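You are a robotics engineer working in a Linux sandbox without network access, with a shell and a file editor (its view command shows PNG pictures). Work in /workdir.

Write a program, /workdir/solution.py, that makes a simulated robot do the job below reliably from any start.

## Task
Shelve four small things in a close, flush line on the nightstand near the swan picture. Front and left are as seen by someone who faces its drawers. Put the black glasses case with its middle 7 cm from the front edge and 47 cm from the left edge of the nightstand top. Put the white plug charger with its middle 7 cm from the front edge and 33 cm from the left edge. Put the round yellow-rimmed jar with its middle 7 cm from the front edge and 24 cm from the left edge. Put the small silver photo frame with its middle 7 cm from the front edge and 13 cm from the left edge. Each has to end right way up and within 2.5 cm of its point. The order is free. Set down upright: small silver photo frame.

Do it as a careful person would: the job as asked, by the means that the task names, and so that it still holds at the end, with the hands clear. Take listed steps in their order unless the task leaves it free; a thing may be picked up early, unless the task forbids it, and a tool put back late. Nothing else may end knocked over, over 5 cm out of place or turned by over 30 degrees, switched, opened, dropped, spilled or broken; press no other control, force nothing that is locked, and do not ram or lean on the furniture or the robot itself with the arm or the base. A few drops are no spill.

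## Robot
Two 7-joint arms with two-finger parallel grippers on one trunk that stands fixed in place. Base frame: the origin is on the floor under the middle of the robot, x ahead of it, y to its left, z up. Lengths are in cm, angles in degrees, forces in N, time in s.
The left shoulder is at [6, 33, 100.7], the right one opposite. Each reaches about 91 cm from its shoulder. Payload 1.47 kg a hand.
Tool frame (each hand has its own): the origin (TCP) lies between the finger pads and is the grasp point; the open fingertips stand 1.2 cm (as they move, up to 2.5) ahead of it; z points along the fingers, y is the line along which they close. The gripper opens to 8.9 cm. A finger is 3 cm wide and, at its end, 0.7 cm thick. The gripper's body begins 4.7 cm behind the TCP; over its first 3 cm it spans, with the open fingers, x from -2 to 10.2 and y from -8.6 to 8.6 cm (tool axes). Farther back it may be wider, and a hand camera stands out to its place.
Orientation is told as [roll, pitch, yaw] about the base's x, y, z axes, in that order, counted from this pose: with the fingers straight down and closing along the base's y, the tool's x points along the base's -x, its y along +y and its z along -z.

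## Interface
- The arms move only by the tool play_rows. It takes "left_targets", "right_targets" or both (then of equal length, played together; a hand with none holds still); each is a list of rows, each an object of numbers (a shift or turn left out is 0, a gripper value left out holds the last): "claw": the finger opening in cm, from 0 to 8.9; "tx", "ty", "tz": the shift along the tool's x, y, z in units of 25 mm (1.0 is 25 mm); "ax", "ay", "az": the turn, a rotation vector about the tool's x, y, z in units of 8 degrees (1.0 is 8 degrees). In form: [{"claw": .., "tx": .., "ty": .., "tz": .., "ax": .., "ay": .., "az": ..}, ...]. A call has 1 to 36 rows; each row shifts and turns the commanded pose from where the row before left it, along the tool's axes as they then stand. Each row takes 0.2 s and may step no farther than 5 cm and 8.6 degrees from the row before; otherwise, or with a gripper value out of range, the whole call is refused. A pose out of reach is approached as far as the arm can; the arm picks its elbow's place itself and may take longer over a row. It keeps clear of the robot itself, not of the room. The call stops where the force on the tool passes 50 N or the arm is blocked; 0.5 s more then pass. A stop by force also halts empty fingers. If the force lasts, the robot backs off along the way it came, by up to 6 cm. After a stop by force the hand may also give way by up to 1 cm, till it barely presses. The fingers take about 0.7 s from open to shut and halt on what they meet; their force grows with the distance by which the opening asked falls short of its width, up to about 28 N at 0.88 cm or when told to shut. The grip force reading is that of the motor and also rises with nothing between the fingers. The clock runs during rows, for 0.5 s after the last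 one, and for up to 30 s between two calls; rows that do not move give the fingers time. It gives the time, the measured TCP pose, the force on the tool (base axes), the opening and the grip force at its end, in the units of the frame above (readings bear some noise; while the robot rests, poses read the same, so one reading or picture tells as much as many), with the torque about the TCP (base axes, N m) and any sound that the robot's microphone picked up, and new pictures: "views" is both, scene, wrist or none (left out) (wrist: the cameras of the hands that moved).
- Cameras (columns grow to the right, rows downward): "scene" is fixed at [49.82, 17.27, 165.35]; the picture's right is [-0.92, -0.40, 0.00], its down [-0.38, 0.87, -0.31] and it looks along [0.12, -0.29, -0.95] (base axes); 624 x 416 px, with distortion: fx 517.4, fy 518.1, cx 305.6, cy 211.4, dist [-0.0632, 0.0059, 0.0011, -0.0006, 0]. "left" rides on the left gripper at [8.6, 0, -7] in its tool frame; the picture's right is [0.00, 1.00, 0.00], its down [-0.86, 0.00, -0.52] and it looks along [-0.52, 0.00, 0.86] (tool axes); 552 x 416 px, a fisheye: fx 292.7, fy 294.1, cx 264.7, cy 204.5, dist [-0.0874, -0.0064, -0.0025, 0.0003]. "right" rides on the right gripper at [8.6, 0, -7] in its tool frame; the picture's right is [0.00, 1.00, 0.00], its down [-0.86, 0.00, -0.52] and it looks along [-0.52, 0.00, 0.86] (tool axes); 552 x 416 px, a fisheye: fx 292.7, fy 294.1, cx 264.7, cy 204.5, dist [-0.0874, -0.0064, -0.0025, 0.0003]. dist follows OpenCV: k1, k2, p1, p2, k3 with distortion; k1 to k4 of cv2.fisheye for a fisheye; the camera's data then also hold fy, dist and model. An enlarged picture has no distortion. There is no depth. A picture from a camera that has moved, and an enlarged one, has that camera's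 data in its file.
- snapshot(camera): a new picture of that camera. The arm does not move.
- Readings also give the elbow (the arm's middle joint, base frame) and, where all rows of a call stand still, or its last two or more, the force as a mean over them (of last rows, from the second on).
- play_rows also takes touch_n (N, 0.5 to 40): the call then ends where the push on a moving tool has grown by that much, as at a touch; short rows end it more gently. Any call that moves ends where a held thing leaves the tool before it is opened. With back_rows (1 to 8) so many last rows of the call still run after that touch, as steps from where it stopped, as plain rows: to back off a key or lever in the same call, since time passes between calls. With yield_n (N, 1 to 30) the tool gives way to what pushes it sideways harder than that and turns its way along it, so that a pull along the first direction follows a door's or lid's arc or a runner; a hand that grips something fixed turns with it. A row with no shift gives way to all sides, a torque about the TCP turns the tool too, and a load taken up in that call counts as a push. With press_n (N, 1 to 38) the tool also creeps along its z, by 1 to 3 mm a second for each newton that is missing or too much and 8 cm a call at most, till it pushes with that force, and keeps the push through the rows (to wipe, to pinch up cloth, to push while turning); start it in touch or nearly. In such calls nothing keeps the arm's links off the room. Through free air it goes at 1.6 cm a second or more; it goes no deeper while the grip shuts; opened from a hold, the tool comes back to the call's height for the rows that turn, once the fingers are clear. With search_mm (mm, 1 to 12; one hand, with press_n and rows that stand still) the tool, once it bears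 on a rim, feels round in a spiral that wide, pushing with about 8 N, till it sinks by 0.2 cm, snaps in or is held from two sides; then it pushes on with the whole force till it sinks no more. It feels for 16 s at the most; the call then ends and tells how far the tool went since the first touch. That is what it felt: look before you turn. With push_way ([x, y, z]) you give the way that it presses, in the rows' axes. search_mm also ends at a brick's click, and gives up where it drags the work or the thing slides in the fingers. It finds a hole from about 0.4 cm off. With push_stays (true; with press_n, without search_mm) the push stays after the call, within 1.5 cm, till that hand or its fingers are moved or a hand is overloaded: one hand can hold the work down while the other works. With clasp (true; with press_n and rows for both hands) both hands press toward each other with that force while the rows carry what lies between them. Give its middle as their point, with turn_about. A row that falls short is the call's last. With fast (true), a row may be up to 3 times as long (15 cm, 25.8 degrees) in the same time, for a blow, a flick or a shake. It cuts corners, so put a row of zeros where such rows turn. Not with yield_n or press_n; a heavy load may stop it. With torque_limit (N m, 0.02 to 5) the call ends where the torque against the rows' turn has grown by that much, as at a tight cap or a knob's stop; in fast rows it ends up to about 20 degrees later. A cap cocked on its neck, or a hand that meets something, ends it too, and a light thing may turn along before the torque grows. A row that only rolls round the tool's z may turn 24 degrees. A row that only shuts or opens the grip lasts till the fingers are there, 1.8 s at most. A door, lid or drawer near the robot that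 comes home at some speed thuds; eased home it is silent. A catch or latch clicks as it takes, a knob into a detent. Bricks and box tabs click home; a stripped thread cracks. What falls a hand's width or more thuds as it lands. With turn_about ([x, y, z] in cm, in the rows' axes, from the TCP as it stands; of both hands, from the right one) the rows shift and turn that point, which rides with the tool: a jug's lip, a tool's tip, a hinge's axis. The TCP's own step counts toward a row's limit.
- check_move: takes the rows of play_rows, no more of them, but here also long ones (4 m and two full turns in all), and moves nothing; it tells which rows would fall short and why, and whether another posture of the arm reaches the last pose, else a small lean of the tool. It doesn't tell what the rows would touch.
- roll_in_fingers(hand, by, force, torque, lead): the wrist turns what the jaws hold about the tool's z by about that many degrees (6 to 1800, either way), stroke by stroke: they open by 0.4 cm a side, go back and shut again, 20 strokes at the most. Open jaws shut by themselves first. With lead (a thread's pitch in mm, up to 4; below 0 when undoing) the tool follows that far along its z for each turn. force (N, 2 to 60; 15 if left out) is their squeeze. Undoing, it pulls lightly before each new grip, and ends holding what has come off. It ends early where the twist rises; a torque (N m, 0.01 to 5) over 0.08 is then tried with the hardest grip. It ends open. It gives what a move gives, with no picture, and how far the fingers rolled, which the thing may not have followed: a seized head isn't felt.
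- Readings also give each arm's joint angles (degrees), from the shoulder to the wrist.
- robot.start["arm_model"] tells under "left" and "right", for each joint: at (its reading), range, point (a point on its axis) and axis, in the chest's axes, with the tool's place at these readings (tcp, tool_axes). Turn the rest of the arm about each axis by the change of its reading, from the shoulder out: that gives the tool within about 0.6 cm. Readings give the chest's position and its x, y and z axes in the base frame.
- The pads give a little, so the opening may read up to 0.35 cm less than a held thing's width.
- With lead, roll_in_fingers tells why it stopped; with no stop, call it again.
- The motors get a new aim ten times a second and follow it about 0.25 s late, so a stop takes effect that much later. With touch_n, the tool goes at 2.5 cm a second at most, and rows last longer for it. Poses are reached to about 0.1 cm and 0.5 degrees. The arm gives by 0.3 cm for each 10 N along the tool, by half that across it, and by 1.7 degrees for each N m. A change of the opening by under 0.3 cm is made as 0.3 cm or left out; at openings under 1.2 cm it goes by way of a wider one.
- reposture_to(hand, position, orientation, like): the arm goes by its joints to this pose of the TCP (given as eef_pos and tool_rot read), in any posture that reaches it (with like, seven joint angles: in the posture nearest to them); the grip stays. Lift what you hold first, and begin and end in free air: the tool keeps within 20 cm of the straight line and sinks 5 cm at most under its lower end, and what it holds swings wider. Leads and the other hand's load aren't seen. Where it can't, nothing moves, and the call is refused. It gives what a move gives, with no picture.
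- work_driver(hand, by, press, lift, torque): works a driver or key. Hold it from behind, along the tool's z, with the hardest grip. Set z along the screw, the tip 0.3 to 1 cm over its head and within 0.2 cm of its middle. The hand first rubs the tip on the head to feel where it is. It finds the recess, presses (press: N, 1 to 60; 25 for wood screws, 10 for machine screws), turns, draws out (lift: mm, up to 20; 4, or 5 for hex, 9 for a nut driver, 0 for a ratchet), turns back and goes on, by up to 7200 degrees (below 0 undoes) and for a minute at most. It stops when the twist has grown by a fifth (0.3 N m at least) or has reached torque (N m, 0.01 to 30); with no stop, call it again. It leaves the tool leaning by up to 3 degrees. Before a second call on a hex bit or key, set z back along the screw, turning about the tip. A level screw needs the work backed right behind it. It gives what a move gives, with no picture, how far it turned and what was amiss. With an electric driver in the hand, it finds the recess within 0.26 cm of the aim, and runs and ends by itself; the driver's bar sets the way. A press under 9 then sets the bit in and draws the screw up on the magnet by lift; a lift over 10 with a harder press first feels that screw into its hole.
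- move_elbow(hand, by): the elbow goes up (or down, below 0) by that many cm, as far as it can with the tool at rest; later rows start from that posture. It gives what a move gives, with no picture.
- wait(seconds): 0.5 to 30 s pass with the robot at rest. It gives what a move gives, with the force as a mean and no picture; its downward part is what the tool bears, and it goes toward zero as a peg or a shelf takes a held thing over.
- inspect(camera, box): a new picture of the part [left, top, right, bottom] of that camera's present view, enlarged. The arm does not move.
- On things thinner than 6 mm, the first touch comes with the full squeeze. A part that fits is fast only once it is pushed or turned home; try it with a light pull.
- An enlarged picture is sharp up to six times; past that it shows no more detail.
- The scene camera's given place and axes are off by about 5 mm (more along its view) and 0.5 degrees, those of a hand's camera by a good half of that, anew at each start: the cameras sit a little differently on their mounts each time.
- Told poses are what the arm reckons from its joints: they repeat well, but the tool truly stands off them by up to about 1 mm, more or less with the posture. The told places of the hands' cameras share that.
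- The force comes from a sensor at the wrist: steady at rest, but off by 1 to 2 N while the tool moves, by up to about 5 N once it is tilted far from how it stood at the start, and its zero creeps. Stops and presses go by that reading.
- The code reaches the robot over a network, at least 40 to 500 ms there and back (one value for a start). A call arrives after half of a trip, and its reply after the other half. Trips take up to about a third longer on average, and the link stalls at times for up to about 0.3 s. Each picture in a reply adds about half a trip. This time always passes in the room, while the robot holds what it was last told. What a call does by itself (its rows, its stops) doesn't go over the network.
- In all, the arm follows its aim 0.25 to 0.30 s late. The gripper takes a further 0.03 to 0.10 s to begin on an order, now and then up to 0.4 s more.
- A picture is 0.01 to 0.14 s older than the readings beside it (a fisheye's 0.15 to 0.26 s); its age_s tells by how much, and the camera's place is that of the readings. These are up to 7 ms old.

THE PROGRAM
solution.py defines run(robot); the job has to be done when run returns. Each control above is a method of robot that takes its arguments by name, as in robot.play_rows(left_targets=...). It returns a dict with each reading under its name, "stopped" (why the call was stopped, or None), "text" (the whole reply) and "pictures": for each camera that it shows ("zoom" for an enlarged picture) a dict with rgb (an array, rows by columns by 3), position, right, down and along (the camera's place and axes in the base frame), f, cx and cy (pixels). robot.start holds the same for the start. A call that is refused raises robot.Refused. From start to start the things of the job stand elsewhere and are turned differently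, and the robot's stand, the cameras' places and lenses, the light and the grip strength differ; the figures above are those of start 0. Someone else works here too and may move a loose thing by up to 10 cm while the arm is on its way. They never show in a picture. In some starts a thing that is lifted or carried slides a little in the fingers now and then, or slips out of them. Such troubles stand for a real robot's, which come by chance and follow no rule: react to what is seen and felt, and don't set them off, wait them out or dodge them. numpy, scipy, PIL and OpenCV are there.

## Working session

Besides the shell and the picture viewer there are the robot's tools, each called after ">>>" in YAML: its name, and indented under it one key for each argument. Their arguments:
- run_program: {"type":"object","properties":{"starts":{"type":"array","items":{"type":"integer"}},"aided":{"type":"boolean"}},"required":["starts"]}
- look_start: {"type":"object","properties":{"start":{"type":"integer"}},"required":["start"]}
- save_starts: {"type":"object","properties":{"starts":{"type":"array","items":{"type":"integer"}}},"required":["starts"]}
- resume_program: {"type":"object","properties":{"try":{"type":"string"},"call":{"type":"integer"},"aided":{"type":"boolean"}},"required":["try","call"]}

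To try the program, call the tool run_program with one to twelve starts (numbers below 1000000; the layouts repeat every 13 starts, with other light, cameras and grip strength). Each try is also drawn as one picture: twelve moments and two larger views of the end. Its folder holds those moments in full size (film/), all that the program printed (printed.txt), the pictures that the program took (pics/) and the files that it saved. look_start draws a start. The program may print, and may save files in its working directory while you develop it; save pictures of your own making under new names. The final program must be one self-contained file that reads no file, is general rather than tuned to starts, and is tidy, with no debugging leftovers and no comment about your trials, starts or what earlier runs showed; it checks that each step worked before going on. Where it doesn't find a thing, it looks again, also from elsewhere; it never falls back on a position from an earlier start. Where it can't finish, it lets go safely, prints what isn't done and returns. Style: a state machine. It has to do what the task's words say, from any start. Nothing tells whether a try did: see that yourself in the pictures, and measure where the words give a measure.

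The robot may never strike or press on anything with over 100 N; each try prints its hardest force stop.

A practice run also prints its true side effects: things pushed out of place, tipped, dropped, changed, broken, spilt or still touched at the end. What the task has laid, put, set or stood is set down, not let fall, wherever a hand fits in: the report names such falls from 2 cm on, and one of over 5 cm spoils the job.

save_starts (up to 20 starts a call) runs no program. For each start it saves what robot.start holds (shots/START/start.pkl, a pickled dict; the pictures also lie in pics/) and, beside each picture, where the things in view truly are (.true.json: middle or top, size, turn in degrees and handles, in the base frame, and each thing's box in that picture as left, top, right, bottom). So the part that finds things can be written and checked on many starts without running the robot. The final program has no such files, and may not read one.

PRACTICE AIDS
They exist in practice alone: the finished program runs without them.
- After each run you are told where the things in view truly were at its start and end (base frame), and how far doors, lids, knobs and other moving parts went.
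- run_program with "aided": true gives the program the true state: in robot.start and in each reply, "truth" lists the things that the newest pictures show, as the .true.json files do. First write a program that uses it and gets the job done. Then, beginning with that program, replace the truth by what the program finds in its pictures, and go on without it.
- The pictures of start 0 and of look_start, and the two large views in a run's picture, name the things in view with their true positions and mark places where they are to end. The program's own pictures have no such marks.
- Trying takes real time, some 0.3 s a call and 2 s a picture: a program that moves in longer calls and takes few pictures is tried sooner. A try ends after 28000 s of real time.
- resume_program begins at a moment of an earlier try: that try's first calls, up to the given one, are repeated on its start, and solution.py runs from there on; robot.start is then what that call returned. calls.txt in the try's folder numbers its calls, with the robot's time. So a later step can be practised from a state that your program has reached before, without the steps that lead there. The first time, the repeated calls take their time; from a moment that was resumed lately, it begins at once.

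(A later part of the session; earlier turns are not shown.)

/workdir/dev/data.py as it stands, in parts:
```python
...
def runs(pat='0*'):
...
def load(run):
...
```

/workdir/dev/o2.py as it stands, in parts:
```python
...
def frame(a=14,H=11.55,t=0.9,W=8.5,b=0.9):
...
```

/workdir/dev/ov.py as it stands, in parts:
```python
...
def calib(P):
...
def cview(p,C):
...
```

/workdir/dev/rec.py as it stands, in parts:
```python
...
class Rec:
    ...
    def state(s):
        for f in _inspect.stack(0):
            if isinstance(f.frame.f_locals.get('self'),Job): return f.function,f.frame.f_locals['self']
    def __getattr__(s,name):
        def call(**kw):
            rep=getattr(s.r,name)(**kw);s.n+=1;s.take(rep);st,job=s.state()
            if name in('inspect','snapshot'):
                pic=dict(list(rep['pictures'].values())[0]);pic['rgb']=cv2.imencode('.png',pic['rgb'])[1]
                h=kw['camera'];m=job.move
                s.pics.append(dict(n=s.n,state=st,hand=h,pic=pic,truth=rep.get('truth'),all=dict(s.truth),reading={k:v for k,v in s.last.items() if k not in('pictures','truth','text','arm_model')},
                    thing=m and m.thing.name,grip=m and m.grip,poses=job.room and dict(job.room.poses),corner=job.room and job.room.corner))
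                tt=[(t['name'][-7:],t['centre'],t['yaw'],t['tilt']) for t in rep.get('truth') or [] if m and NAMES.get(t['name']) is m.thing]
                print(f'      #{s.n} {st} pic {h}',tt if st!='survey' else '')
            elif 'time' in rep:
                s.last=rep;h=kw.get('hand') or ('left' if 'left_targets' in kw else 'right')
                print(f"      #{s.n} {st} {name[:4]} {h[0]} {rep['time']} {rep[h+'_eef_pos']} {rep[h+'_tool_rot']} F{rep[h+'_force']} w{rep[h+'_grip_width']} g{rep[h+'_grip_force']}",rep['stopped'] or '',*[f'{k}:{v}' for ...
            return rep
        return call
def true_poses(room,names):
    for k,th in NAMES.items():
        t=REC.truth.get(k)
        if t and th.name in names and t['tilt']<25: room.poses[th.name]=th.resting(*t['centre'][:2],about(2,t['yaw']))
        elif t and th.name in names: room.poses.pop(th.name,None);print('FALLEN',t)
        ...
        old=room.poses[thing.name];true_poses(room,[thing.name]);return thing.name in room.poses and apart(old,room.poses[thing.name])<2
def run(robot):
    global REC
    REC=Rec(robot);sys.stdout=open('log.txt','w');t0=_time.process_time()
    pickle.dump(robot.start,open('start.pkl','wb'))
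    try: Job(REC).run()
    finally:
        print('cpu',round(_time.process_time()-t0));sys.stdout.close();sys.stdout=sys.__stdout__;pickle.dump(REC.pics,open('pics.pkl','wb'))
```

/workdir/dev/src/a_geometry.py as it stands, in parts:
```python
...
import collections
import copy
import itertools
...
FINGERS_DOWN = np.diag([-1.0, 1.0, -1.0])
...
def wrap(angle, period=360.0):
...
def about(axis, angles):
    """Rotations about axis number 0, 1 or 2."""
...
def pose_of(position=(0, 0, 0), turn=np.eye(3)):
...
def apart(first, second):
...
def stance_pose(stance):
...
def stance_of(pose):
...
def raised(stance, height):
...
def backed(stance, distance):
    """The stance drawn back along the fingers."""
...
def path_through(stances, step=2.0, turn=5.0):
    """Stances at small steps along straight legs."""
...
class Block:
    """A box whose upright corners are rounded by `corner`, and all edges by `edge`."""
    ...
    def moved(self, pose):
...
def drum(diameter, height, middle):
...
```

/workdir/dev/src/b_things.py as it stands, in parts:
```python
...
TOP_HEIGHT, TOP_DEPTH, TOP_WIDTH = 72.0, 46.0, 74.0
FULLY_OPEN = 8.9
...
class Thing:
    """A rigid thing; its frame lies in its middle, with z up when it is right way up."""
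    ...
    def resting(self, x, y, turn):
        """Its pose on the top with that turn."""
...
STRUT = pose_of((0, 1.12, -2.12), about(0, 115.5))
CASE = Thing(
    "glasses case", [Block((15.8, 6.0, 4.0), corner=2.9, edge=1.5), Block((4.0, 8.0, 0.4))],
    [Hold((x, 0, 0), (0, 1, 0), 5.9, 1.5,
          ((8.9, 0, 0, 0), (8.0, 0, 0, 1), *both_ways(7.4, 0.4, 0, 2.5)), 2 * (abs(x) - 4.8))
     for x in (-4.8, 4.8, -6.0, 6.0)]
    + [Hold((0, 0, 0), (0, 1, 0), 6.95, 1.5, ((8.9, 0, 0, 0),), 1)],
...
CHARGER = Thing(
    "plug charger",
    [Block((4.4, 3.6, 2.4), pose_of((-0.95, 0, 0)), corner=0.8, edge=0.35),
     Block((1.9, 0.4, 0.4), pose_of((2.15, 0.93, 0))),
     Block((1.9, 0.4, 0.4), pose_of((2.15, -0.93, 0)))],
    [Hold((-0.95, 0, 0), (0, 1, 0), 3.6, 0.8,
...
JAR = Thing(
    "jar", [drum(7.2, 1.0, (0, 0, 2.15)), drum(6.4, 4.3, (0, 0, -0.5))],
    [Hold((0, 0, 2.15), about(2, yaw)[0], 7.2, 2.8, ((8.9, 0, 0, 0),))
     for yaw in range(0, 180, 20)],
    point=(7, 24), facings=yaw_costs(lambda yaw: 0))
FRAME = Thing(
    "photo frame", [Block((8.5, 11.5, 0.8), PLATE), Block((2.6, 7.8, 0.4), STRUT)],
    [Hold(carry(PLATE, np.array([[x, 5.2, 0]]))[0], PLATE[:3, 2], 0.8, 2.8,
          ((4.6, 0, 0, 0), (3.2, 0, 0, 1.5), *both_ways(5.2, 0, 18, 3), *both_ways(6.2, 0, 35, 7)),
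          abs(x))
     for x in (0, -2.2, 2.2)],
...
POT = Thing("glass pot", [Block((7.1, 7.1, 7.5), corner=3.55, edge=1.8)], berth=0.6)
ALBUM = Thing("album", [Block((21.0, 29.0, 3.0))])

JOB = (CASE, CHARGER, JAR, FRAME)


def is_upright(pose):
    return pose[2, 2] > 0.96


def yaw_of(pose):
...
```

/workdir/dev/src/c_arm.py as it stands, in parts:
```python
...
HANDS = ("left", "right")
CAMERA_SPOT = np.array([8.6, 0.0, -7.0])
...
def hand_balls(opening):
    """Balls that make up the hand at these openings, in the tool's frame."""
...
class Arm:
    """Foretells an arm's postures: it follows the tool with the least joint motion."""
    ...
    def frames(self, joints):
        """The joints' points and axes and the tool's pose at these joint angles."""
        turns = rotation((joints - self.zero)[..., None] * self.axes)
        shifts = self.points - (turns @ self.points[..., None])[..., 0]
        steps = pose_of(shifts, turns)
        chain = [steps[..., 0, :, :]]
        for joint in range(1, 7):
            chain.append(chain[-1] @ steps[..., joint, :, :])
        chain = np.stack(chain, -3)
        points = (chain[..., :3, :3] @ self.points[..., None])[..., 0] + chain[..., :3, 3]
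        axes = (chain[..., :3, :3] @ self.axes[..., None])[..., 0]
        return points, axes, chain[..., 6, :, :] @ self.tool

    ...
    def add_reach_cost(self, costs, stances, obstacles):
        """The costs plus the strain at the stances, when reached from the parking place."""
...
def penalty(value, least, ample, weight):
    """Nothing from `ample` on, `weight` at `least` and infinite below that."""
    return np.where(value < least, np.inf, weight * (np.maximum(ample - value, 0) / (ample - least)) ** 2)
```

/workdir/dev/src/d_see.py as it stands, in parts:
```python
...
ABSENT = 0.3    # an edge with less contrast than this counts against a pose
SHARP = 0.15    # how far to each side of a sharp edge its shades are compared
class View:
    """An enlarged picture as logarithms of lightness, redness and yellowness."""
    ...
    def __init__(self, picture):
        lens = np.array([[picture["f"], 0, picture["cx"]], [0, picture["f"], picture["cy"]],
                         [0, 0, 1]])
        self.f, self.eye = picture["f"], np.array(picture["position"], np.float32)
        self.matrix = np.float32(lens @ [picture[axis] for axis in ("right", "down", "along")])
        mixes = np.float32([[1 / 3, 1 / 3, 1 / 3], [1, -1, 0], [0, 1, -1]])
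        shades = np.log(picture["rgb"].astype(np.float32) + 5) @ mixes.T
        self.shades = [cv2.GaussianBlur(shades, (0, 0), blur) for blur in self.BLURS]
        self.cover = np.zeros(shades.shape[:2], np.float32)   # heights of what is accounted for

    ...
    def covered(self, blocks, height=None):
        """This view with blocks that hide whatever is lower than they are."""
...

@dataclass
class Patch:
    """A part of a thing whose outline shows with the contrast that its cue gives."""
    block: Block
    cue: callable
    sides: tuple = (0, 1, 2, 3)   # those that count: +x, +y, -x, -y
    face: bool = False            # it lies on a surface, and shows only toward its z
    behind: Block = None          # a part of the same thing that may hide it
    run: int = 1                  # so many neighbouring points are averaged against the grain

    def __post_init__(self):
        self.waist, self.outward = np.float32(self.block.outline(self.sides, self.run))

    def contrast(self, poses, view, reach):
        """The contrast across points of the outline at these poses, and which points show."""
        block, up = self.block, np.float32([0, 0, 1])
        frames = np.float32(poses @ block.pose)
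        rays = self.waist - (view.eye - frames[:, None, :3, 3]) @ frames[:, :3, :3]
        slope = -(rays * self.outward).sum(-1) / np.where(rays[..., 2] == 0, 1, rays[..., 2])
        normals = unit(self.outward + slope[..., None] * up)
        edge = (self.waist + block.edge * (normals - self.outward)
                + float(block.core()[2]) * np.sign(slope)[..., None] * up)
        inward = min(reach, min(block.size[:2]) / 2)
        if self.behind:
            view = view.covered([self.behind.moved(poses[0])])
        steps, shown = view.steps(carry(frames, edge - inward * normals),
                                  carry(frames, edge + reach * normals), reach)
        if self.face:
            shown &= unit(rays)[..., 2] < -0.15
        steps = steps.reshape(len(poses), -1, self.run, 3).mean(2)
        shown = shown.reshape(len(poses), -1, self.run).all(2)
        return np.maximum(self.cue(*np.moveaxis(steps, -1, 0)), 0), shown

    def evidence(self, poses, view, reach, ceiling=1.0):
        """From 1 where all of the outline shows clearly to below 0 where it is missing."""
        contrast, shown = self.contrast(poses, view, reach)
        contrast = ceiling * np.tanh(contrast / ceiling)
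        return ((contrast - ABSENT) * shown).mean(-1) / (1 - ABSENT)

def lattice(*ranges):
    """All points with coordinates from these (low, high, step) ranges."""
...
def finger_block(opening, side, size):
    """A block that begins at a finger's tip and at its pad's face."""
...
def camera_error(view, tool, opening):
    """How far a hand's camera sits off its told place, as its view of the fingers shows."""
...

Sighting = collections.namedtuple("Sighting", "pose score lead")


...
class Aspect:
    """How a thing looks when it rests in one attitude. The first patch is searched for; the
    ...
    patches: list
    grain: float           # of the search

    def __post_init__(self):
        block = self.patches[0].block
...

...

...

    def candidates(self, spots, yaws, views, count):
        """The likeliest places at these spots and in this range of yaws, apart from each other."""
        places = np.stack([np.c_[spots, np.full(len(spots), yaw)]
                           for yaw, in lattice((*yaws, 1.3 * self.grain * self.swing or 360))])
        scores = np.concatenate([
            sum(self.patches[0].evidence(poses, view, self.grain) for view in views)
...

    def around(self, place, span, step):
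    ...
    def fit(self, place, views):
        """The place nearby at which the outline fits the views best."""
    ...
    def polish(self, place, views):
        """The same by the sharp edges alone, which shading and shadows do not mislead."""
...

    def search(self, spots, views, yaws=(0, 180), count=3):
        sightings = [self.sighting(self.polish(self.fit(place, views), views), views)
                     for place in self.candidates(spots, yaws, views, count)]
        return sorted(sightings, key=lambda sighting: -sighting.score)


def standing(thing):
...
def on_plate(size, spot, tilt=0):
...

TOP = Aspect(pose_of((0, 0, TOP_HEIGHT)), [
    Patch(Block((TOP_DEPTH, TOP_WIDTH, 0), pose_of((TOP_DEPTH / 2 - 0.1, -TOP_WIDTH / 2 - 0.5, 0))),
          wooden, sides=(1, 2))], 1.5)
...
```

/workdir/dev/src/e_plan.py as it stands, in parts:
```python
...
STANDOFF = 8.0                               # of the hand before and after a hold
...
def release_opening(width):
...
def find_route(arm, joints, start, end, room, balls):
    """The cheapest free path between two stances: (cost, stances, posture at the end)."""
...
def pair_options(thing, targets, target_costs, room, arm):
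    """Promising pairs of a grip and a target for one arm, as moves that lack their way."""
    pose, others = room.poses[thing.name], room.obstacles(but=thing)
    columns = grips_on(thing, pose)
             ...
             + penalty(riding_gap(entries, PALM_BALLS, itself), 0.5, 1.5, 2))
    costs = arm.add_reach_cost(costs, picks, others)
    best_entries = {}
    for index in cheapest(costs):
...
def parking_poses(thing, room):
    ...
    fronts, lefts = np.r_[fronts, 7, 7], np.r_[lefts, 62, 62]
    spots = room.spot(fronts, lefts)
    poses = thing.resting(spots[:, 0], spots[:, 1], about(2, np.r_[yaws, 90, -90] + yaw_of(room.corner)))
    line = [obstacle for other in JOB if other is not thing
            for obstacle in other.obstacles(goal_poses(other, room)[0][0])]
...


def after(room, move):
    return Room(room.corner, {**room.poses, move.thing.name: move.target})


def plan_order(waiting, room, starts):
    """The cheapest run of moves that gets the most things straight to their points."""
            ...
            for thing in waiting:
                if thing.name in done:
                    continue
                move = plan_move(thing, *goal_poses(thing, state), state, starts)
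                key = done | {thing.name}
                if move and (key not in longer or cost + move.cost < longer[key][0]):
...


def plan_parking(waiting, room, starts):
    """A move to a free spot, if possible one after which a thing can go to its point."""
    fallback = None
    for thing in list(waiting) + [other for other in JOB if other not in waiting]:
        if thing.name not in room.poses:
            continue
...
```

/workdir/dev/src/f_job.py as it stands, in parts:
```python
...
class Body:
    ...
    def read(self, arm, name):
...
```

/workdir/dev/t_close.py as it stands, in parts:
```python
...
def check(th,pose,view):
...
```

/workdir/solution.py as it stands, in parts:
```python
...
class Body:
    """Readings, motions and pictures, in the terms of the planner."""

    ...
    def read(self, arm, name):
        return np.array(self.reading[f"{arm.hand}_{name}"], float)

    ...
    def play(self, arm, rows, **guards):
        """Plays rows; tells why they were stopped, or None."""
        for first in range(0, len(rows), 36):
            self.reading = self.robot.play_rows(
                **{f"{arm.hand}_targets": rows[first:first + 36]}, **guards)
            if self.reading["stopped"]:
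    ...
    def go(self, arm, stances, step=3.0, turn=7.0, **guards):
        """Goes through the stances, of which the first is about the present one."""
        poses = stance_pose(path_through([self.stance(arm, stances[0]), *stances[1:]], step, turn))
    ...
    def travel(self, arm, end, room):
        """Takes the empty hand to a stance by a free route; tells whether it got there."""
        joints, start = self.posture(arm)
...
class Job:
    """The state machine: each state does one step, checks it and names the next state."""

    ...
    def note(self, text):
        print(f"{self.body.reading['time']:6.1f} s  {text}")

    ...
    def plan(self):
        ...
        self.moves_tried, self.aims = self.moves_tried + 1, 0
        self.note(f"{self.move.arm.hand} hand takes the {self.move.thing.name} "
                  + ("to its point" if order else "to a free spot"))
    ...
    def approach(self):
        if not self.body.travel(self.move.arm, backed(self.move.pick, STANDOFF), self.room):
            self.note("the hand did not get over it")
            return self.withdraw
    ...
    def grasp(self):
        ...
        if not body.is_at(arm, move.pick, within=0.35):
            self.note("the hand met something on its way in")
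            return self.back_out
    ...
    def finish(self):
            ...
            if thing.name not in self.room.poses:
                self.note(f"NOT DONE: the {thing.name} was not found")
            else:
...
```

```bash
cd /workdir/dev; python3 - <<'E'
import re
s=open('src/d_see.py').read()
i=s.index('TOP = Aspect(')
s=s[:i]+'''TOP = Aspect(pose_of((0, 0, TOP_HEIGHT)), [Patch(
    Block((TOP_DEPTH, TOP_WIDTH, 0), pose_of((TOP_DEPTH / 2 - 0.1, -TOP_WIDTH / 2 - 0.5, 0))),
    wooden, sides=(1, 2))], 1.5)
ASPECTS = {    # in the order of the search; what has been found hides what lies behind it
    ALBUM: [Aspect(standing(ALBUM), [
        Patch(Block((21, 29, 0), pose_of((0, 0, 1.5))), lighter, sides=(1, 2))], 1.2)],
    JAR: [Aspect(standing(JAR), [Patch(JAR.blocks[0], yellower)], 0.7)],
    FRAME: [Aspect(standing(FRAME), [
        Patch(on_plate((8.5, 0.85, 0.6), (0, 5.45, 0), -90), whiter),
        Patch(on_plate((8.5, 1.0, 0), (0, -5.25, 0.4)), whiter, sides=(1, 3), face=True),
        Patch(Block((2.9, 5.0, 0.3), STRUT @ pose_of((0, -1.4, 0))), greyer, sides=(0, 2, 3),
              behind=FRAME.blocks[0])], 0.55)],
    CHARGER: [Aspect(standing(CHARGER), [Patch(CHARGER.blocks[0], whiter)] + [
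        Patch(Block((1.4, 0.3, 0.3), pose_of((2.3, y, 0))), whiter, sides=(1, 3))
        for y in (-0.93, 0.93)], 0.7)],
    POT: [Aspect(standing(POT), [Patch(POT.blocks[0], whiter)], 0.7)],
    CASE: [Aspect(standing(CASE), [Patch(CASE.blocks[0], greyer_or_shaded)], 0.9)],
}
'''
open('src/d_see.py','w').write(s)
E
export OMP_NUM_THREADS=1; time python3 t_see.py '010*' '008*'
cat > t_near.py <<'E'
exec(open('/workdir/dev/t_close.py').read().split('def one')[0])
def one(r):
    P=load(r);C=calib(P);out=[];rng=np.random.default_rng(0)
    for p in P:
        if p['state'] not in('aim','grasp'):continue
        v0=cview(p,C)
        for th in JOB:
            if th.name==p['thing'] or th.name not in p['poses']:continue
            v=v0.covered([b.moved(p['poses'][o.name]) for o in JOB+(POT,ALBUM) if o is not th and o.name in p['poses'] for b in o.blocks])
            tp=p['poses'][th.name];out.append((th.name,p['state'],'pos',check(th,tp,v),r,p['n']))
            a=rng.uniform(0,6.3);d=rng.uniform(4,8);q=pose_of(tp[:3,3]+[d*np.cos(a),d*np.sin(a),0],about(2,rng.normal()*6)@tp[:3,:3])
            out.append((th.name,p['state'],'neg',check(th,q,v),r,p['n']))
    return out
res=sum(mp.Pool(2).map(one,runs('010*')+runs('008*')),[])
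for th in JOB:
  for st in('aim','grasp'):
    g=lambda k:np.array([x[3] for x in res if x[:3]==(th.name,st,k)])
    p,n=g('pos'),g('neg');N=len(p);p=p[p[:,2]>.5];n=n[n[:,2]>.5]
    if len(p) and len(n):print(th.name,st,len(p),'/',N,'pos mean',np.sort(p[:,0])[:3],'side',np.sort(p[:,1])[:3],'| neg mean',np.percentile(n[:,0],[50,90,99]),'side',np.percentile(n[:,1],[50,90,99]))
E
python3 t_near.py
```

```text
87 surveys, time 3.4958584034579925
top           mean [ 0.01  0.05 -0.1 ] sd [0.14 0.12 0.15] max [0.4  0.38 0.37] score min/med [0.24 0.49] rival max 0.00 margin 0.24 lead min 0.00
album         mean [-0.21  0.21 -0.11] sd [0.13 0.21 0.24] max [0.46 0.93 0.59] score min/med [0.52 0.69] rival max 0.34 margin 0.31 lead min 9.00
      BAD 008_start1 5 [-0.36  0.97  0.    0.49  0.    9.  ]
      BAD 008_start1 27 [-0.42  1.33 -0.2   0.4   0.1   9.  ]
      BAD 008_start1 75 [-0.37  1.   -0.14  0.63  0.15  9.  ]
      BAD 008_start1 92 [-0.37  0.95  0.    0.61  0.14  9.  ]
      BAD 008_start1 116 [-0.42  0.95 -0.34  0.61  0.14  9.  ]
jar           mean [-0.09  0.07  0.  ] sd [0.12 0.11 0.  ] max [0.4 0.4 0. ] score min/med [0.69 0.81] rival max 0.04 margin 0.68 lead min 9.00
photo frame   mean [-0.09  0.01 -0.08] sd [0.11 0.1  0.41] max [0.31 0.36 0.85] score min/med [0.54 1.06] rival max 0.27 margin 0.36 lead min 0.43
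      BAD 008_start9 83 [  6.52   2.3  -61.33   0.04   0.04   0.04]
plug charger  mean [-0.06  0.05 -0.24] sd [0.12 0.12 0.82] max [0.33 0.3  2.42] score min/med [0.64 1.43] rival max 0.09 margin 0.81 lead min 0.62
glass pot     mean [0.   0.03 0.  ] sd [0.15 0.15 0.  ] max [0.38 0.45 0.  ] score min/med [0.41 0.8 ] rival max 0.44 margin 0.03 lead min 9.00
glasses case  mean [-0.13  0.18 -0.05] sd [0.12 0.14 0.4 ] max [0.41 0.44 0.98] score min/med [0.49 0.64] rival max 0.35 margin 0.25 lead min 9.00
glasses case aim 10 / 50 pos mean [0.42 0.53 0.58] side [0.12 0.12 0.16] | neg mean [0.36 0.44 0.46] side [0.24 0.28 0.33]
glasses case grasp 4 / 49 pos mean [0.73 0.79 0.83] side [0.42 0.53 0.63] | neg mean [0.34 0.34 0.34] side [0.16 0.16 0.16]
plug charger aim 19 / 51 pos mean [0.96 0.97 0.97] side [0.6 0.6 0.6] | neg mean [0.46 0.59 0.64] side [0.32 0.37 0.42]
plug charger grasp 5 / 48 pos mean [0.97 0.97 0.98] side [0.83 0.84 0.85] | neg mean [0.33 0.37 0.38] side [0.22 0.3  0.32]
jar aim 9 / 55 pos mean [0.71 0.91 0.94] side [0.45 0.66 0.7 ] | neg mean [0.28 0.46 0.55] side [0.27 0.37 0.42]
photo frame aim 2 / 54 pos mean [0.77 0.86] side [0.58 0.6 ] | neg mean [0.4  0.44 0.46] side [0.26 0.37 0.38]
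real	2m45.225s
user	5m7.646s
sys	0m2.471s
```

```bash
cd /workdir/dev; cp -r src src_bak1; python3 - <<'E'
def sub(f,a,b):
    s=open(f).read();assert s.count(a)==1,(f,a,s.count(a));open(f,'w').write(s.replace(a,b))
B='src/b_things.py'
sub(B,'''ALBUM = Thing("album", [Block((21.0, 29.0, 3.0))])
''','''ALBUM = Thing("album with the lamp",
              [Block((21.0, 29.0, 3.0)), drum(14.0, 18, (2, 0, 10)), drum(19.6, 21, (2, 0, 27))])
''')
sub(B,'''JOB = (CASE, CHARGER, JAR, FRAME)
''','''JOB = (CASE, CHARGER, JAR, FRAME)

# What surrounds the top, from its front left corner.
SWAN_PICTURE = Block((10, 49, 100), pose_of((46.5, -45.5, 49), about(1, 6)))
WALLS = (Block((10, 200, 200), pose_of((52, 0, 0))), Block((200, 10, 200), pose_of((0, 41, 0))))
''')
s=open(B).read();i=s.index('@dataclass\nclass Room');s=s[:i]+'''@dataclass
class Room:
    """What is known: the top's front left corner (x to the back) and the things' poses."""
    corner: np.ndarray
    poses: dict = field(default_factory=dict)
    failed_picks: list = field(default_factory=list)   # poses of the tool

    def spot(self, from_front, from_left, height=0.0):
        local = np.stack(np.broadcast_arrays(from_front, -from_left, height), -1)
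        return local @ self.corner[:3, :3].T + self.corner[:3, 3]

    def measure(self, position):
        """How far a position lies from the front edge and from the left edge."""
        local = (position - self.corner[:3, 3]) @ self.corner[:3, :3]
        return local[..., 0], -local[..., 1]

    def miss(self, thing):
        """How far the thing is from its point; infinite unless it is seen right way up."""
        pose = self.poses.get(thing)
        if pose is None or not is_upright(pose):
            return np.inf
        return np.hypot(*np.subtract(self.measure(pose[:3, 3]), thing.point))

    def top(self):
        slab = Block((TOP_DEPTH, TOP_WIDTH, 20), pose_of((TOP_DEPTH / 2, -TOP_WIDTH / 2, -10)))
        return [(slab.moved(self.corner), 0.0)]

    def things(self, but=None):
        """What stands on the top, as pairs of a block and its berth."""
        return [obstacle for thing, pose in self.poses.items() if thing is not but
                for obstacle in thing.obstacles(pose)]

    def obstacles(self, but=None):
        surroundings = [(block.moved(self.corner), 0.8) for block in (SWAN_PICTURE, *WALLS)]
        return surroundings + self.things(but)


'''
open(B,'w').write(s)
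sub('src/c_arm.py','''    return np.where(value < least, np.inf, weight * (np.maximum(ample - value, 0) / (ample - least)) ** 2)
''','''    share = np.maximum(ample - value, 0) / (ample - least)
    return np.where(value < least, np.inf, weight * share ** 2)
''')
P='src/e_plan.py'
sub(P,'pose, others = room.poses[thing.name], room','pose, others = room.poses[thing], room')
sub(P,'''    costs = arm.add_reach_cost(costs, picks, others)
    best_entries''','''    for failed in room.failed_picks:
        costs += 5 * (np.abs(pose @ entries - failed) < [0.3, 0.3, 0.3, 1.5]).all((1, 2))
    costs = arm.add_reach_cost(costs, picks, others)
    best_entries''')
sub(P,'''    spots = room.spot(fronts, lefts)
    poses = thing.resting(spots[:, 0], spots[:, 1], about(2, np.r_[yaws, 90, -90] + yaw_of(room.corner)))
''','''    spots, yaws = room.spot(fronts, lefts), np.r_[yaws, 90, -90] + yaw_of(room.corner)
    poses = thing.resting(spots[:, 0], spots[:, 1], about(2, yaws))
''')
sub(P,'Room(room.corner, {**room.poses, move.thing.name: move.target})','Room(room.corner, {**room.poses, move.thing: move.target}, room.failed_picks)')
sub(P,'if thing.name in done:','if thing in done:')
sub(P,'key = done | {thing.name}','key = done | {thing}')
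sub(P,'if thing.name not in room.poses:','if thing not in room.poses:')
D='src/d_see.py'
sub(D,'''    grain: float           # of the search
''','''    grain: float           # of the search
    yaws: tuple = (0, 180)
''')
sub(D,'''    def candidates(self, spots, yaws, views, count):
        """The likeliest places at these spots and in this range of yaws, apart from each other."""
        places = np.stack([np.c_[spots, np.full(len(spots), yaw)]
                           for yaw, in lattice((*yaws, 1.3 * self.grain * self.swing or 360))])
''','''    def candidates(self, spots, views, count):
        """The likeliest places at these spots, apart from each other."""
        yaws = lattice((*self.yaws, 1.3 * self.grain * self.swing or 360))
        places = np.stack([np.c_[spots, np.full(len(spots), yaw)] for yaw, in yaws])
''')
sub(D,'''    def search(self, spots, views, yaws=(0, 180), count=3):
        sightings = [self.sighting(self.polish(self.fit(place, views), views), views)
                     for place in self.candidates(spots, yaws, views, count)]
        return sorted(sightings, key=lambda sighting: -sighting.score)
''','''    def search(self, room, fronts, lefts, views):
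        """The best sighting within these ranges from the front edge and the left edge."""
        spots = room.spot(*lattice((*fronts, self.grain), (*lefts, self.grain)).T)[:, :2]
        return best_of(self.sighting(self.polish(self.fit(place, views), views), views)
                       for place in self.candidates(spots, views, 3))
''')
sub(D,'''Sighting = collections.namedtuple("Sighting", "pose score lead")
''','''@dataclass
class Sighting:
    pose: np.ndarray
    score: float
    lead: float    # of this way round over the other

    def certainty(self):
        return min(self.score, self.lead + 0.1)


def best_of(sightings):
    return max(sightings, key=lambda sighting: sighting.score)
''')
sub(D,"wooden, sides=(1, 2))], 1.5)","wooden, sides=(1, 2))], 1.5, (-20, 20))")
sub(D,"lighter, sides=(1, 2))], 1.2)],","lighter, sides=(1, 2))], 1.2, (-20, 20))],")
open(D,'a').write('''
SURE, LIKELY = 0.38, 0.28    # certainties: to stop looking at, and to accept after all looks


def find_top(room, views, span):
    """A sighting of the top's corner within that span of where the room has it, or None."""
    fronts, lefts = (np.array([-span, span]) + size / 2 for size in (TOP_DEPTH, TOP_WIDTH))
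    sighting = TOP.search(room, fronts, lefts, views)
    return sighting if sighting.score > 0.18 else None


def find_things(room, views, earlier):
    """The earlier sightings, improved by these views where they are missing or unsure."""
    found = {thing: seen for thing, seen in earlier.items() if seen.certainty() > SURE}
    hiding = [block.moved(seen.pose) for thing, seen in found.items() for block in thing.blocks]
    swan_picture = [SWAN_PICTURE.moved(room.corner)]
    views = [view.covered(swan_picture, TOP_HEIGHT + 6).covered(hiding) for view in views]
    for thing, aspects in ASPECTS.items():
        if thing in found:
            continue
        seen = best_of(aspect.search(room, (-1, 42), (-1, 68), views) for aspect in aspects)
        if thing in earlier and earlier[thing].certainty() > seen.certainty():
            seen = earlier[thing]
        if seen.score > LIKELY:
            found[thing] = seen
            hiding = [block.moved(seen.pose) for block in thing.blocks]
            views = [view.covered(hiding) for view in views]
    return found


def presence(thing, room, view):
    """From 0 to 1: how well a close view shows all sides of the thing where the room has it."""
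    view = view.covered([block for block, _ in room.things(but=thing)])
    patch, pose = Patch(thing.blocks[0], different, run=5), room.poses[thing]
    aspect = Aspect(pose, [patch], 0)
    poses = aspect.pose(aspect.around(aspect.place(pose), 0.55, 0.1))
    contrast, shown = patch.contrast(poses, view, SHARP)
    best = ((np.tanh(contrast) - ABSENT) * shown).mean(1).argmax()
    contrast, shown = np.tanh(contrast[best]), shown[best]
    facing = patch.outward.reshape(-1, patch.run, 3).mean(1) @ about(2, np.arange(4) * 90)[:, 0].T
    weights = np.maximum(facing, 0) ** 2 * shown[:, None]
    sides = (contrast @ weights + 0.6) / (weights.sum(0) + 1)
    return min(contrast @ shown / max(shown.sum(), 1), 2 * sides.min())


''')
E
cat > src/f_job.py <<'E'
# ----------------------------------------------------------------- the robot

STILL = [{"tx": 0.0}] * 2


class Body:
    """Readings, motions and pictures, in the terms of the planner."""

    def __init__(self, robot):
        self.robot, self.reading = robot, robot.start
        self.arms = [Arm(hand, robot.start) for hand in HANDS]
        self.camera_errors = {}

    def read(self, arm, name):
        return np.array(self.reading[f"{arm.hand}_{name}"], float)

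    def opening(self, arm):
        return min(float(self.read(arm, "grip_width")), FULLY_OPEN)

    def pose(self, arm):
        turn = Rotation.from_euler("xyz", self.read(arm, "tool_rot"), degrees=True).as_matrix()
        return pose_of(self.read(arm, "eef_pos"), turn @ FINGERS_DOWN)

    def stance(self, arm, near=None):
        stance = stance_of(self.pose(arm))
        if near is not None:
            stance[3] = near[3] + wrap(stance[3] - near[3])
        return stance

    def posture(self, arm):
        return self.read(arm, "joint angles"), self.stance(arm)

    def play(self, arm, rows, **guards):
        """Plays rows; tells why they were stopped, or None."""
        for first in range(0, len(rows), 36):
            self.reading = self.robot.play_rows(
                **{f"{arm.hand}_targets": rows[first:first + 36]}, **guards)
            if self.reading["stopped"]:
                return self.reading["stopped"]
        return None

    def go(self, arm, stances, step=3.0, turn=7.0, **guards):
        """Goes through the stances, of which the first is about the present one."""
        poses = stance_pose(path_through([self.stance(arm, stances[0]), *stances[1:]], step, turn))
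        rows = []
        for change in np.linalg.inv(poses[:-1]) @ poses[1:]:
            turned = Rotation.from_matrix(change[:3, :3]).as_rotvec(degrees=True)
            values = np.r_[change[:3, 3] / 2.5, turned / 8].tolist()
            rows.append(dict(zip(("tx", "ty", "tz", "ax", "ay", "az"), values)))
        return self.play(arm, rows + STILL, **guards)

    def shift(self, arm, end, **options):
        return self.go(arm, [end, end], **options)

    def is_at(self, arm, stance, within=0.6):
        error = self.stance(arm, stance) - stance
        return np.linalg.norm(error[:3]) < within and np.linalg.norm(error[3:]) < 3

    def claw(self, arm, opening):
        if abs(self.opening(arm) - opening) > 0.15:
            self.play(arm, [{"claw": float(opening)}])

    def travel(self, arm, end, room):
        """Takes the empty hand to a stance by a free route; tells whether it got there."""
        joints, start = self.posture(arm)
        _, route, _ = find_route(arm, joints, start, end, room, hand_balls(self.opening(arm)))
        if route is not None:
            self.go(arm, [start, *route])
        return self.is_at(arm, end)

    def park(self, arm, room):
        """Takes the empty hand clear of the top, and the arm to the posture it plans from."""
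        if not self.is_at(arm, arm.park) and not self.travel(arm, arm.park, room):
            start = self.stance(arm)
            high = raised(start, max(0, TOP_HEIGHT + 21 - start[2]))
            self.go(arm, [start, high, np.r_[arm.park[:3], high[3:]]], touch_n=8.0)
        clear = np.linalg.norm(self.stance(arm)[:3] - arm.park[:3]) < 5
        if clear and np.abs(self.read(arm, "joint angles") - arm.park_joints).max() > 12:
            with contextlib.suppress(self.robot.Refused):
                self.reading = self.robot.reposture_to(
                    hand=arm.hand, position=arm.park[:3].tolist(), orientation=[0.0, 0.0, 180.0],
                    like=arm.park_joints.tolist())
        self.claw(arm, FULLY_OPEN)

    def enlarge(self, camera, box):
        reply = self.robot.inspect(camera=camera, box=[int(round(side)) for side in box])
        return dict(reply["pictures"]["zoom"])

    def overview(self):
        rows, columns, _ = self.robot.start["pictures"]["scene"]["rgb"].shape
        return View(self.enlarge("scene", (0, 0, columns, rows)))

    def look(self, arm, drop=0):
        """A view of what lies ahead of the hand, from where its camera truly sits."""
        lens, tool, opening = self.robot.start["pictures"][arm.hand], self.pose(arm), self.opening(arm)
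        x, y = lens["cx"], lens["cy"] + drop
        picture = self.enlarge(arm.hand, (x - 165, max(y - 165, 0), x + 165, y + 165))
        if arm not in self.camera_errors and opening > FULLY_OPEN - 0.2:
            error, score = camera_error(View(picture), tool, opening)
            if score > 0.35:
                self.camera_errors[arm] = error
        picture["position"] += tool[:3, :3] @ self.camera_errors.get(arm, np.zeros(3))
        fingers = [finger_block(opening, side, (3.4, 7.0, 2.0)).moved(tool) for side in (-1, 1)]
        return View(picture).covered(fingers, height=999.0)


# ------------------------------------------------------------------- the job

LOOKOUTS = (    # rounds of places for the left and the right camera: from front, from left, up
    ((17, 17, 44), (17, 32, 44)), ((6, 6, 36), (6, 40, 36)), ((27, 10, 36), (25, 27, 36)))
ON_POINT = 1.3        # a thing farther than this from its point is moved again
NEAR_ENOUGH = 2.0     # but up to here nothing else is shifted for its sake
MOST_MOVES = 20
MOST_REFUSALS = 4


class Job:
    """The state machine: each state does one step, checks it and names the next state."""

    def __init__(self, robot):
        self.body = Body(robot)
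        self.room = Room(pose_of((*self.body.arms[0].park[:2] + (15, 0), TOP_HEIGHT)))
        self.top_seen_by = None
        self.sightings, self.rounds = {}, 0
        self.move, self.moves_tried = None, 0
        self.doubted = []    # poses at which a close look did not show the thing

    def run(self):
        state, refusals = self.locate, 0
        while state:
            try:
                state = state()
            except self.body.robot.Refused as refusal:
                self.note(f"a call was refused: {refusal}")
                refusals += 1
                retry = self.let_go if self.move else self.survey
                state = retry if refusals < MOST_REFUSALS else self.finish

    def note(self, text):
        print(f"{self.body.reading['time']:6.1f} s  {text}")

    def off_point(self, by):
        return [thing for thing in JOB if thing in self.room.poses and self.room.miss(thing) > by]

    def is_still_there(self):
        """Looks at the thing; asks for less where a survey has overruled this look before."""
        thing = self.move.thing
        overruled = sum(apart(pose, self.room.poses[thing]) < 0.8 for pose in self.doubted)
        if presence(thing, self.room, self.body.look(self.move.arm)) >= 0.6 - 0.2 * overruled:
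            return True
        self.doubted.append(self.room.poses[thing])
        self.note(f"the {thing.name} does not show where it was")
        return False

    def is_holding(self):
        return abs(self.body.opening(self.move.arm) - self.move.width) < 0.55

    def shun_pick(self, why):
        self.room.failed_picks.append(stance_pose(self.move.pick))
        self.note(why)

    # The states.

    def locate(self):
        """Finds the top in the scene picture, well enough to aim the hand cameras."""
        for arm in self.body.arms:
            self.body.park(arm, self.room)
        top = find_top(self.room, [self.body.overview()], span=35)
        if top:
            self.room.corner, self.top_seen_by = top.pose, "scene"
        return self.survey

    def survey(self):
        self.sightings, self.rounds = {}, 0
        return self.look_round

    def look_round(self):
        """Looks over the top with each hand, and again from elsewhere while in doubt."""
        body, room, views = self.body, self.room, []
        for arm, lookout in zip(body.arms, LOOKOUTS[self.rounds]):
            stance = np.r_[0, 0, 0, 180 + yaw_of(room.corner), 0, 14]
            stance[:3] = room.spot(*lookout) - stance_pose(stance)[:3, :3] @ CAMERA_SPOT
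            if body.travel(arm, stance, room):
                views.append(body.look(arm, drop=-40))
            body.park(arm, room)
        self.rounds += 1
        if views and self.top_seen_by != "hands":
            top = find_top(room, views, span=8 if self.top_seen_by else 35)
            if top:
                room.corner, self.top_seen_by = top.pose, "hands"
        if views and self.top_seen_by:
            self.sightings = find_things(room, views, self.sightings)
        unsure = [thing for thing in ASPECTS if (thing in JOB or thing not in room.poses) and not (
            thing in self.sightings and self.sightings[thing].certainty() > SURE)]
        if (unsure or self.top_seen_by != "hands") and self.rounds < len(LOOKOUTS):
            self.note("looking again for the " + (", ".join(t.name for t in unsure) or "top"))
            return self.look_round
        return self.take_stock

    def take_stock(self):
        """Believes the sightings; what is not of the job stays where it was last seen."""
        for thing in JOB:
            self.room.poses.pop(thing, None)
        self.room.poses.update({thing: seen.pose for thing, seen in self.sightings.items()
                                if thing in JOB or seen.score > SURE or thing not in self.room.poses})
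        return self.plan if self.off_point(ON_POINT) and self.moves_tried < MOST_MOVES else self.finish

    def plan(self):
        starts = {arm: self.body.posture(arm) for arm in self.body.arms}
        order = plan_order(self.off_point(ON_POINT), self.room, starts)
        blocked = self.off_point(NEAR_ENOUGH)
        self.move = order[0] if order else blocked and plan_parking(blocked, self.room, starts)
        if not self.move:
            self.note("no free way is left")
            return self.finish
        self.moves_tried += 1
        self.note(f"{self.move.arm.hand} hand takes the {self.move.thing.name} "
                  + ("to its point" if order else "to a free spot"))
        return self.approach

    def approach(self):
        if not self.body.travel(self.move.arm, backed(self.move.pick, STANDOFF), self.room):
            self.shun_pick("the hand did not get over it")
            return self.withdraw
        return self.reach if self.is_still_there() else self.withdraw

    def reach(self):
        body, move, arm = self.body, self.move, self.move.arm
        body.claw(arm, move.opening)
        body.shift(arm, backed(move.pick, STANDOFF), step=1.0)
        body.shift(arm, move.pick, step=0.45, touch_n=4.0)
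        if not body.is_at(arm, move.pick, within=0.35):
            self.shun_pick("the hand met something on its way in")
            return self.back_out
        return self.grasp if self.is_still_there() else self.back_out

    def grasp(self):
        body, move, arm = self.body, self.move, self.move.arm
        body.play(arm, [{"claw": 0.0}] + STILL)
        if not self.is_holding():
            self.shun_pick(f"the fingers closed to {body.opening(arm):.1f} cm, not {move.width}")
            body.claw(arm, move.opening)
            return self.back_out
        return self.transport

    def transport(self):
        stopped = self.body.go(self.move.arm, self.move.way, step=1.2, turn=4.0)
        if stopped or not self.is_holding():
            self.note(f"the carry went wrong: {stopped or 'the grip has changed'}")
            return self.let_go
        return self.set_down

    def set_down(self):
        body, move, arm = self.body, self.move, self.move.arm
        body.shift(arm, raised(move.place, 1.2), step=0.45, touch_n=4.0)
        if self.is_holding():
            body.shift(arm, raised(move.place, -0.8), step=0.15, touch_n=4.0)
        if not self.is_holding():
            self.note(f"the {move.thing.name} slipped as it was set down")
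            return self.let_go
        body.claw(arm, release_opening(move.width))
        self.room.poses[move.thing] = move.target
        return self.back_out

    def let_go(self):
        """Ends a move early: what is still between the fingers is lowered, then released."""
        body, move, arm = self.body, self.move, self.move.arm
        body.play(arm, STILL * 2)
        if 0.3 < body.opening(arm) and body.read(arm, "grip_force") > 5:
            here = body.stance(arm)
            lowest = min(move.pick[2], move.place[2]) - 0.3
            body.shift(arm, raised(here, min(0, lowest - here[2])), step=0.3, touch_n=4.0)
            body.claw(arm, release_opening(move.width))
        return self.back_out

    def back_out(self):
        arm = self.move.arm
        self.body.shift(arm, backed(self.body.stance(arm), STANDOFF), step=1.2)
        return self.withdraw

    def withdraw(self):
        self.body.park(self.move.arm, self.room)
        self.move = None
        return self.survey

    def finish(self):
        for thing in JOB:
            miss = self.room.miss(thing)
            if thing not in self.room.poses:
                self.note(f"NOT DONE: the {thing.name} was not found")
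            elif np.isinf(miss):
                self.note(f"NOT DONE: the {thing.name} is not right way up")
            else:
                self.note(f"{'done' if miss < 2.5 else 'NOT DONE'}: "
                          f"the {thing.name} is {miss:.1f} cm from its point")


def run(robot):
    Job(robot).run()
E
sed -i 's/^import copy$/import contextlib\nimport copy/' src/a_geometry.py
python3 - <<'E'
s=open('/workdir/dev/rec.py').read()
i=s.index('def true_poses');j=s.index('def run(robot)')
s=s[:i]+'''_ft,_pr,_tp=find_things,presence,find_top
def find_things(room,views,earlier):
    f=_ft(room,views,earlier)
    print('      SEE',' | '.join(f"{t.name.split()[-1]} {np.round(room.measure(s.pose[:3,3]),1).tolist()} y{yaw_of(s.pose):.0f}{'' if is_upright(s.pose) else ' TILT'} s{s.score:.2f}"+(f' l{s.lead:.2f}' if s.lead<9 else '') for t,s in f.items()));return f
def presence(thing,room,view):
    v=_pr(thing,room,view);print(f'      PRES {thing.name} {v:.2f}');return v
def find_top(room,views,span):
    s=_tp(room,views,span);print('      TOP',s and (np.round(s.pose[:2,3],2).tolist(),round(yaw_of(s.pose),2),round(s.score,2)));return s
'''+s[j:]
s=s.replace("poses=job.room and dict(job.room.poses)","poses={t.name:p for t,p in job.room.poses.items()}").replace("thing=m and m.thing.name,grip=m and m.grip","thing=m and m.thing.name,grip=m and m.grip,rounds=job.rounds")
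s=s.replace("if isinstance(f.frame.f_locals.get('self'),Job): return","if isinstance(f.frame.f_locals.get('self'),Job) and f.function!='is_still_there': return")
s=s.replace("tt if st!='survey' else ''","tt if st!='look_round' else ''")
open('/workdir/dev/rec.py','w').write(s)
E
./build.sh rec; awk 'length>100{print FILENAME": "FNR}' src/*.py; python3 -c "
import pickle;s=pickle.load(open('/workdir/runs/010_start21/start.pkl','rb'));print(type(s['pictures']['left']['position']))
P=pickle.load(open('/workdir/runs/010_start21/pics.pkl','rb'));print(type(P[0]['pic']['position']))"
```

```text
src/f_job.py: 95
src/f_job.py: 205
src/f_job.py: 206
<class 'numpy.ndarray'>
<class 'numpy.ndarray'>
```

>>> run_program:
  starts: [52,53]
  aided: true

```text
start 52: the program ran to its end; ended at 286 s after 101 calls; force stops 0; side effects: none; picture: runs/011_start52/film.png
truly, at the start (base frame, cm): glasses case middle [64.1, -13.7, 74.0], turned 0.0 degrees; left nightstand top top [65.0, -15.0, 72.0], turned -90.0 degrees; plug charger middle [58.3, -0.6, 73.2], turned -90.0 degrees; body butter jar middle [80.0, 14.0, 74.5], turned -90.0 degrees; small silver photo frame middle [75.0, 0.3, 77.7], turned 137.0 degrees; lid middle [80.0, 14.0, 76.8], turned -90.0 degrees
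truly, at the end (base frame, cm): glasses case middle [63.1, -24.9, 74.0], turned -90.0 degrees; left nightstand top top [65.0, -15.0, 72.0], turned -90.0 degrees; plug charger middle [63.1, -10.9, 73.2], turned -90.0 degrees; body butter jar middle [63.2, -2.0, 74.5], turned -44.0 degrees; small silver photo frame middle [63.1, 9.0, 77.7], turned -120.0 degrees
truly, parts that move: left felt-lined drawer slides from 0 (shut) to 270 (open) mm: 0 at the start, 0 to 0 on the way, 0 at the end; left pull-out tray slides from 0 (shut) to 260 (open) mm: 0 at the start, 0 to 0 on the way, 0 at the end; upper left bedside drawer slides from 0 (shut) to 300 (open) mm: 0 at the start, 0 to 0 on the way, 0 at the end

start 53: the program ran to its end; ended at 622 s after 210 calls; force stops 0; side effects: none; picture: runs/011_start53/film.png
truly, at the start (base frame, cm): glasses case middle [74.2, -21.3, 74.0], turned 0.0 degrees; left nightstand top top [65.0, -20.0, 72.0], turned -90.0 degrees; plug charger middle [78.9, -0.7, 73.2], turned -90.0 degrees; body butter jar middle [80.0, 9.0, 74.5], turned -90.0 degrees; small silver photo frame middle [75.9, -13.1, 77.7], turned -6.0 degrees; left bedside lamp middle [82.5, -40.5, 92.4], turned -90.0 degrees; lid middle [80.0, 9.0, 76.8], turned -90.0 degrees; pink album middle [80.5, -40.5, 73.5], turned -90.0 degrees
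truly, at the end (base frame, cm): glasses case middle [62.9, -30.5, 74.0], turned -90.0 degrees; left nightstand top top [65.0, -20.0, 72.0], turned -90.0 degrees; plug charger middle [63.0, -16.2, 73.2], turned -31.0 degrees; body butter jar middle [63.0, -7.3, 74.5], turned -76.0 degrees; small silver photo frame middle [63.3, 3.7, 77.7], turned -30.0 degrees; lid middle [63.0, -7.3, 76.8], turned -76.0 degrees
truly, parts that move: left felt-lined drawer slides from 0 (shut) to 270 (open) mm: 0 at the start, 0 to 0 on the way, 0 at the end; left pull-out tray slides from 0 (shut) to 260 (open) mm: 0 at the start, 0 to 0 on the way, 0 at the end; upper left bedside drawer slides from 0 (shut) to 300 (open) mm: 0 at the start, 0 to 0 on the way, 0 at the end
```

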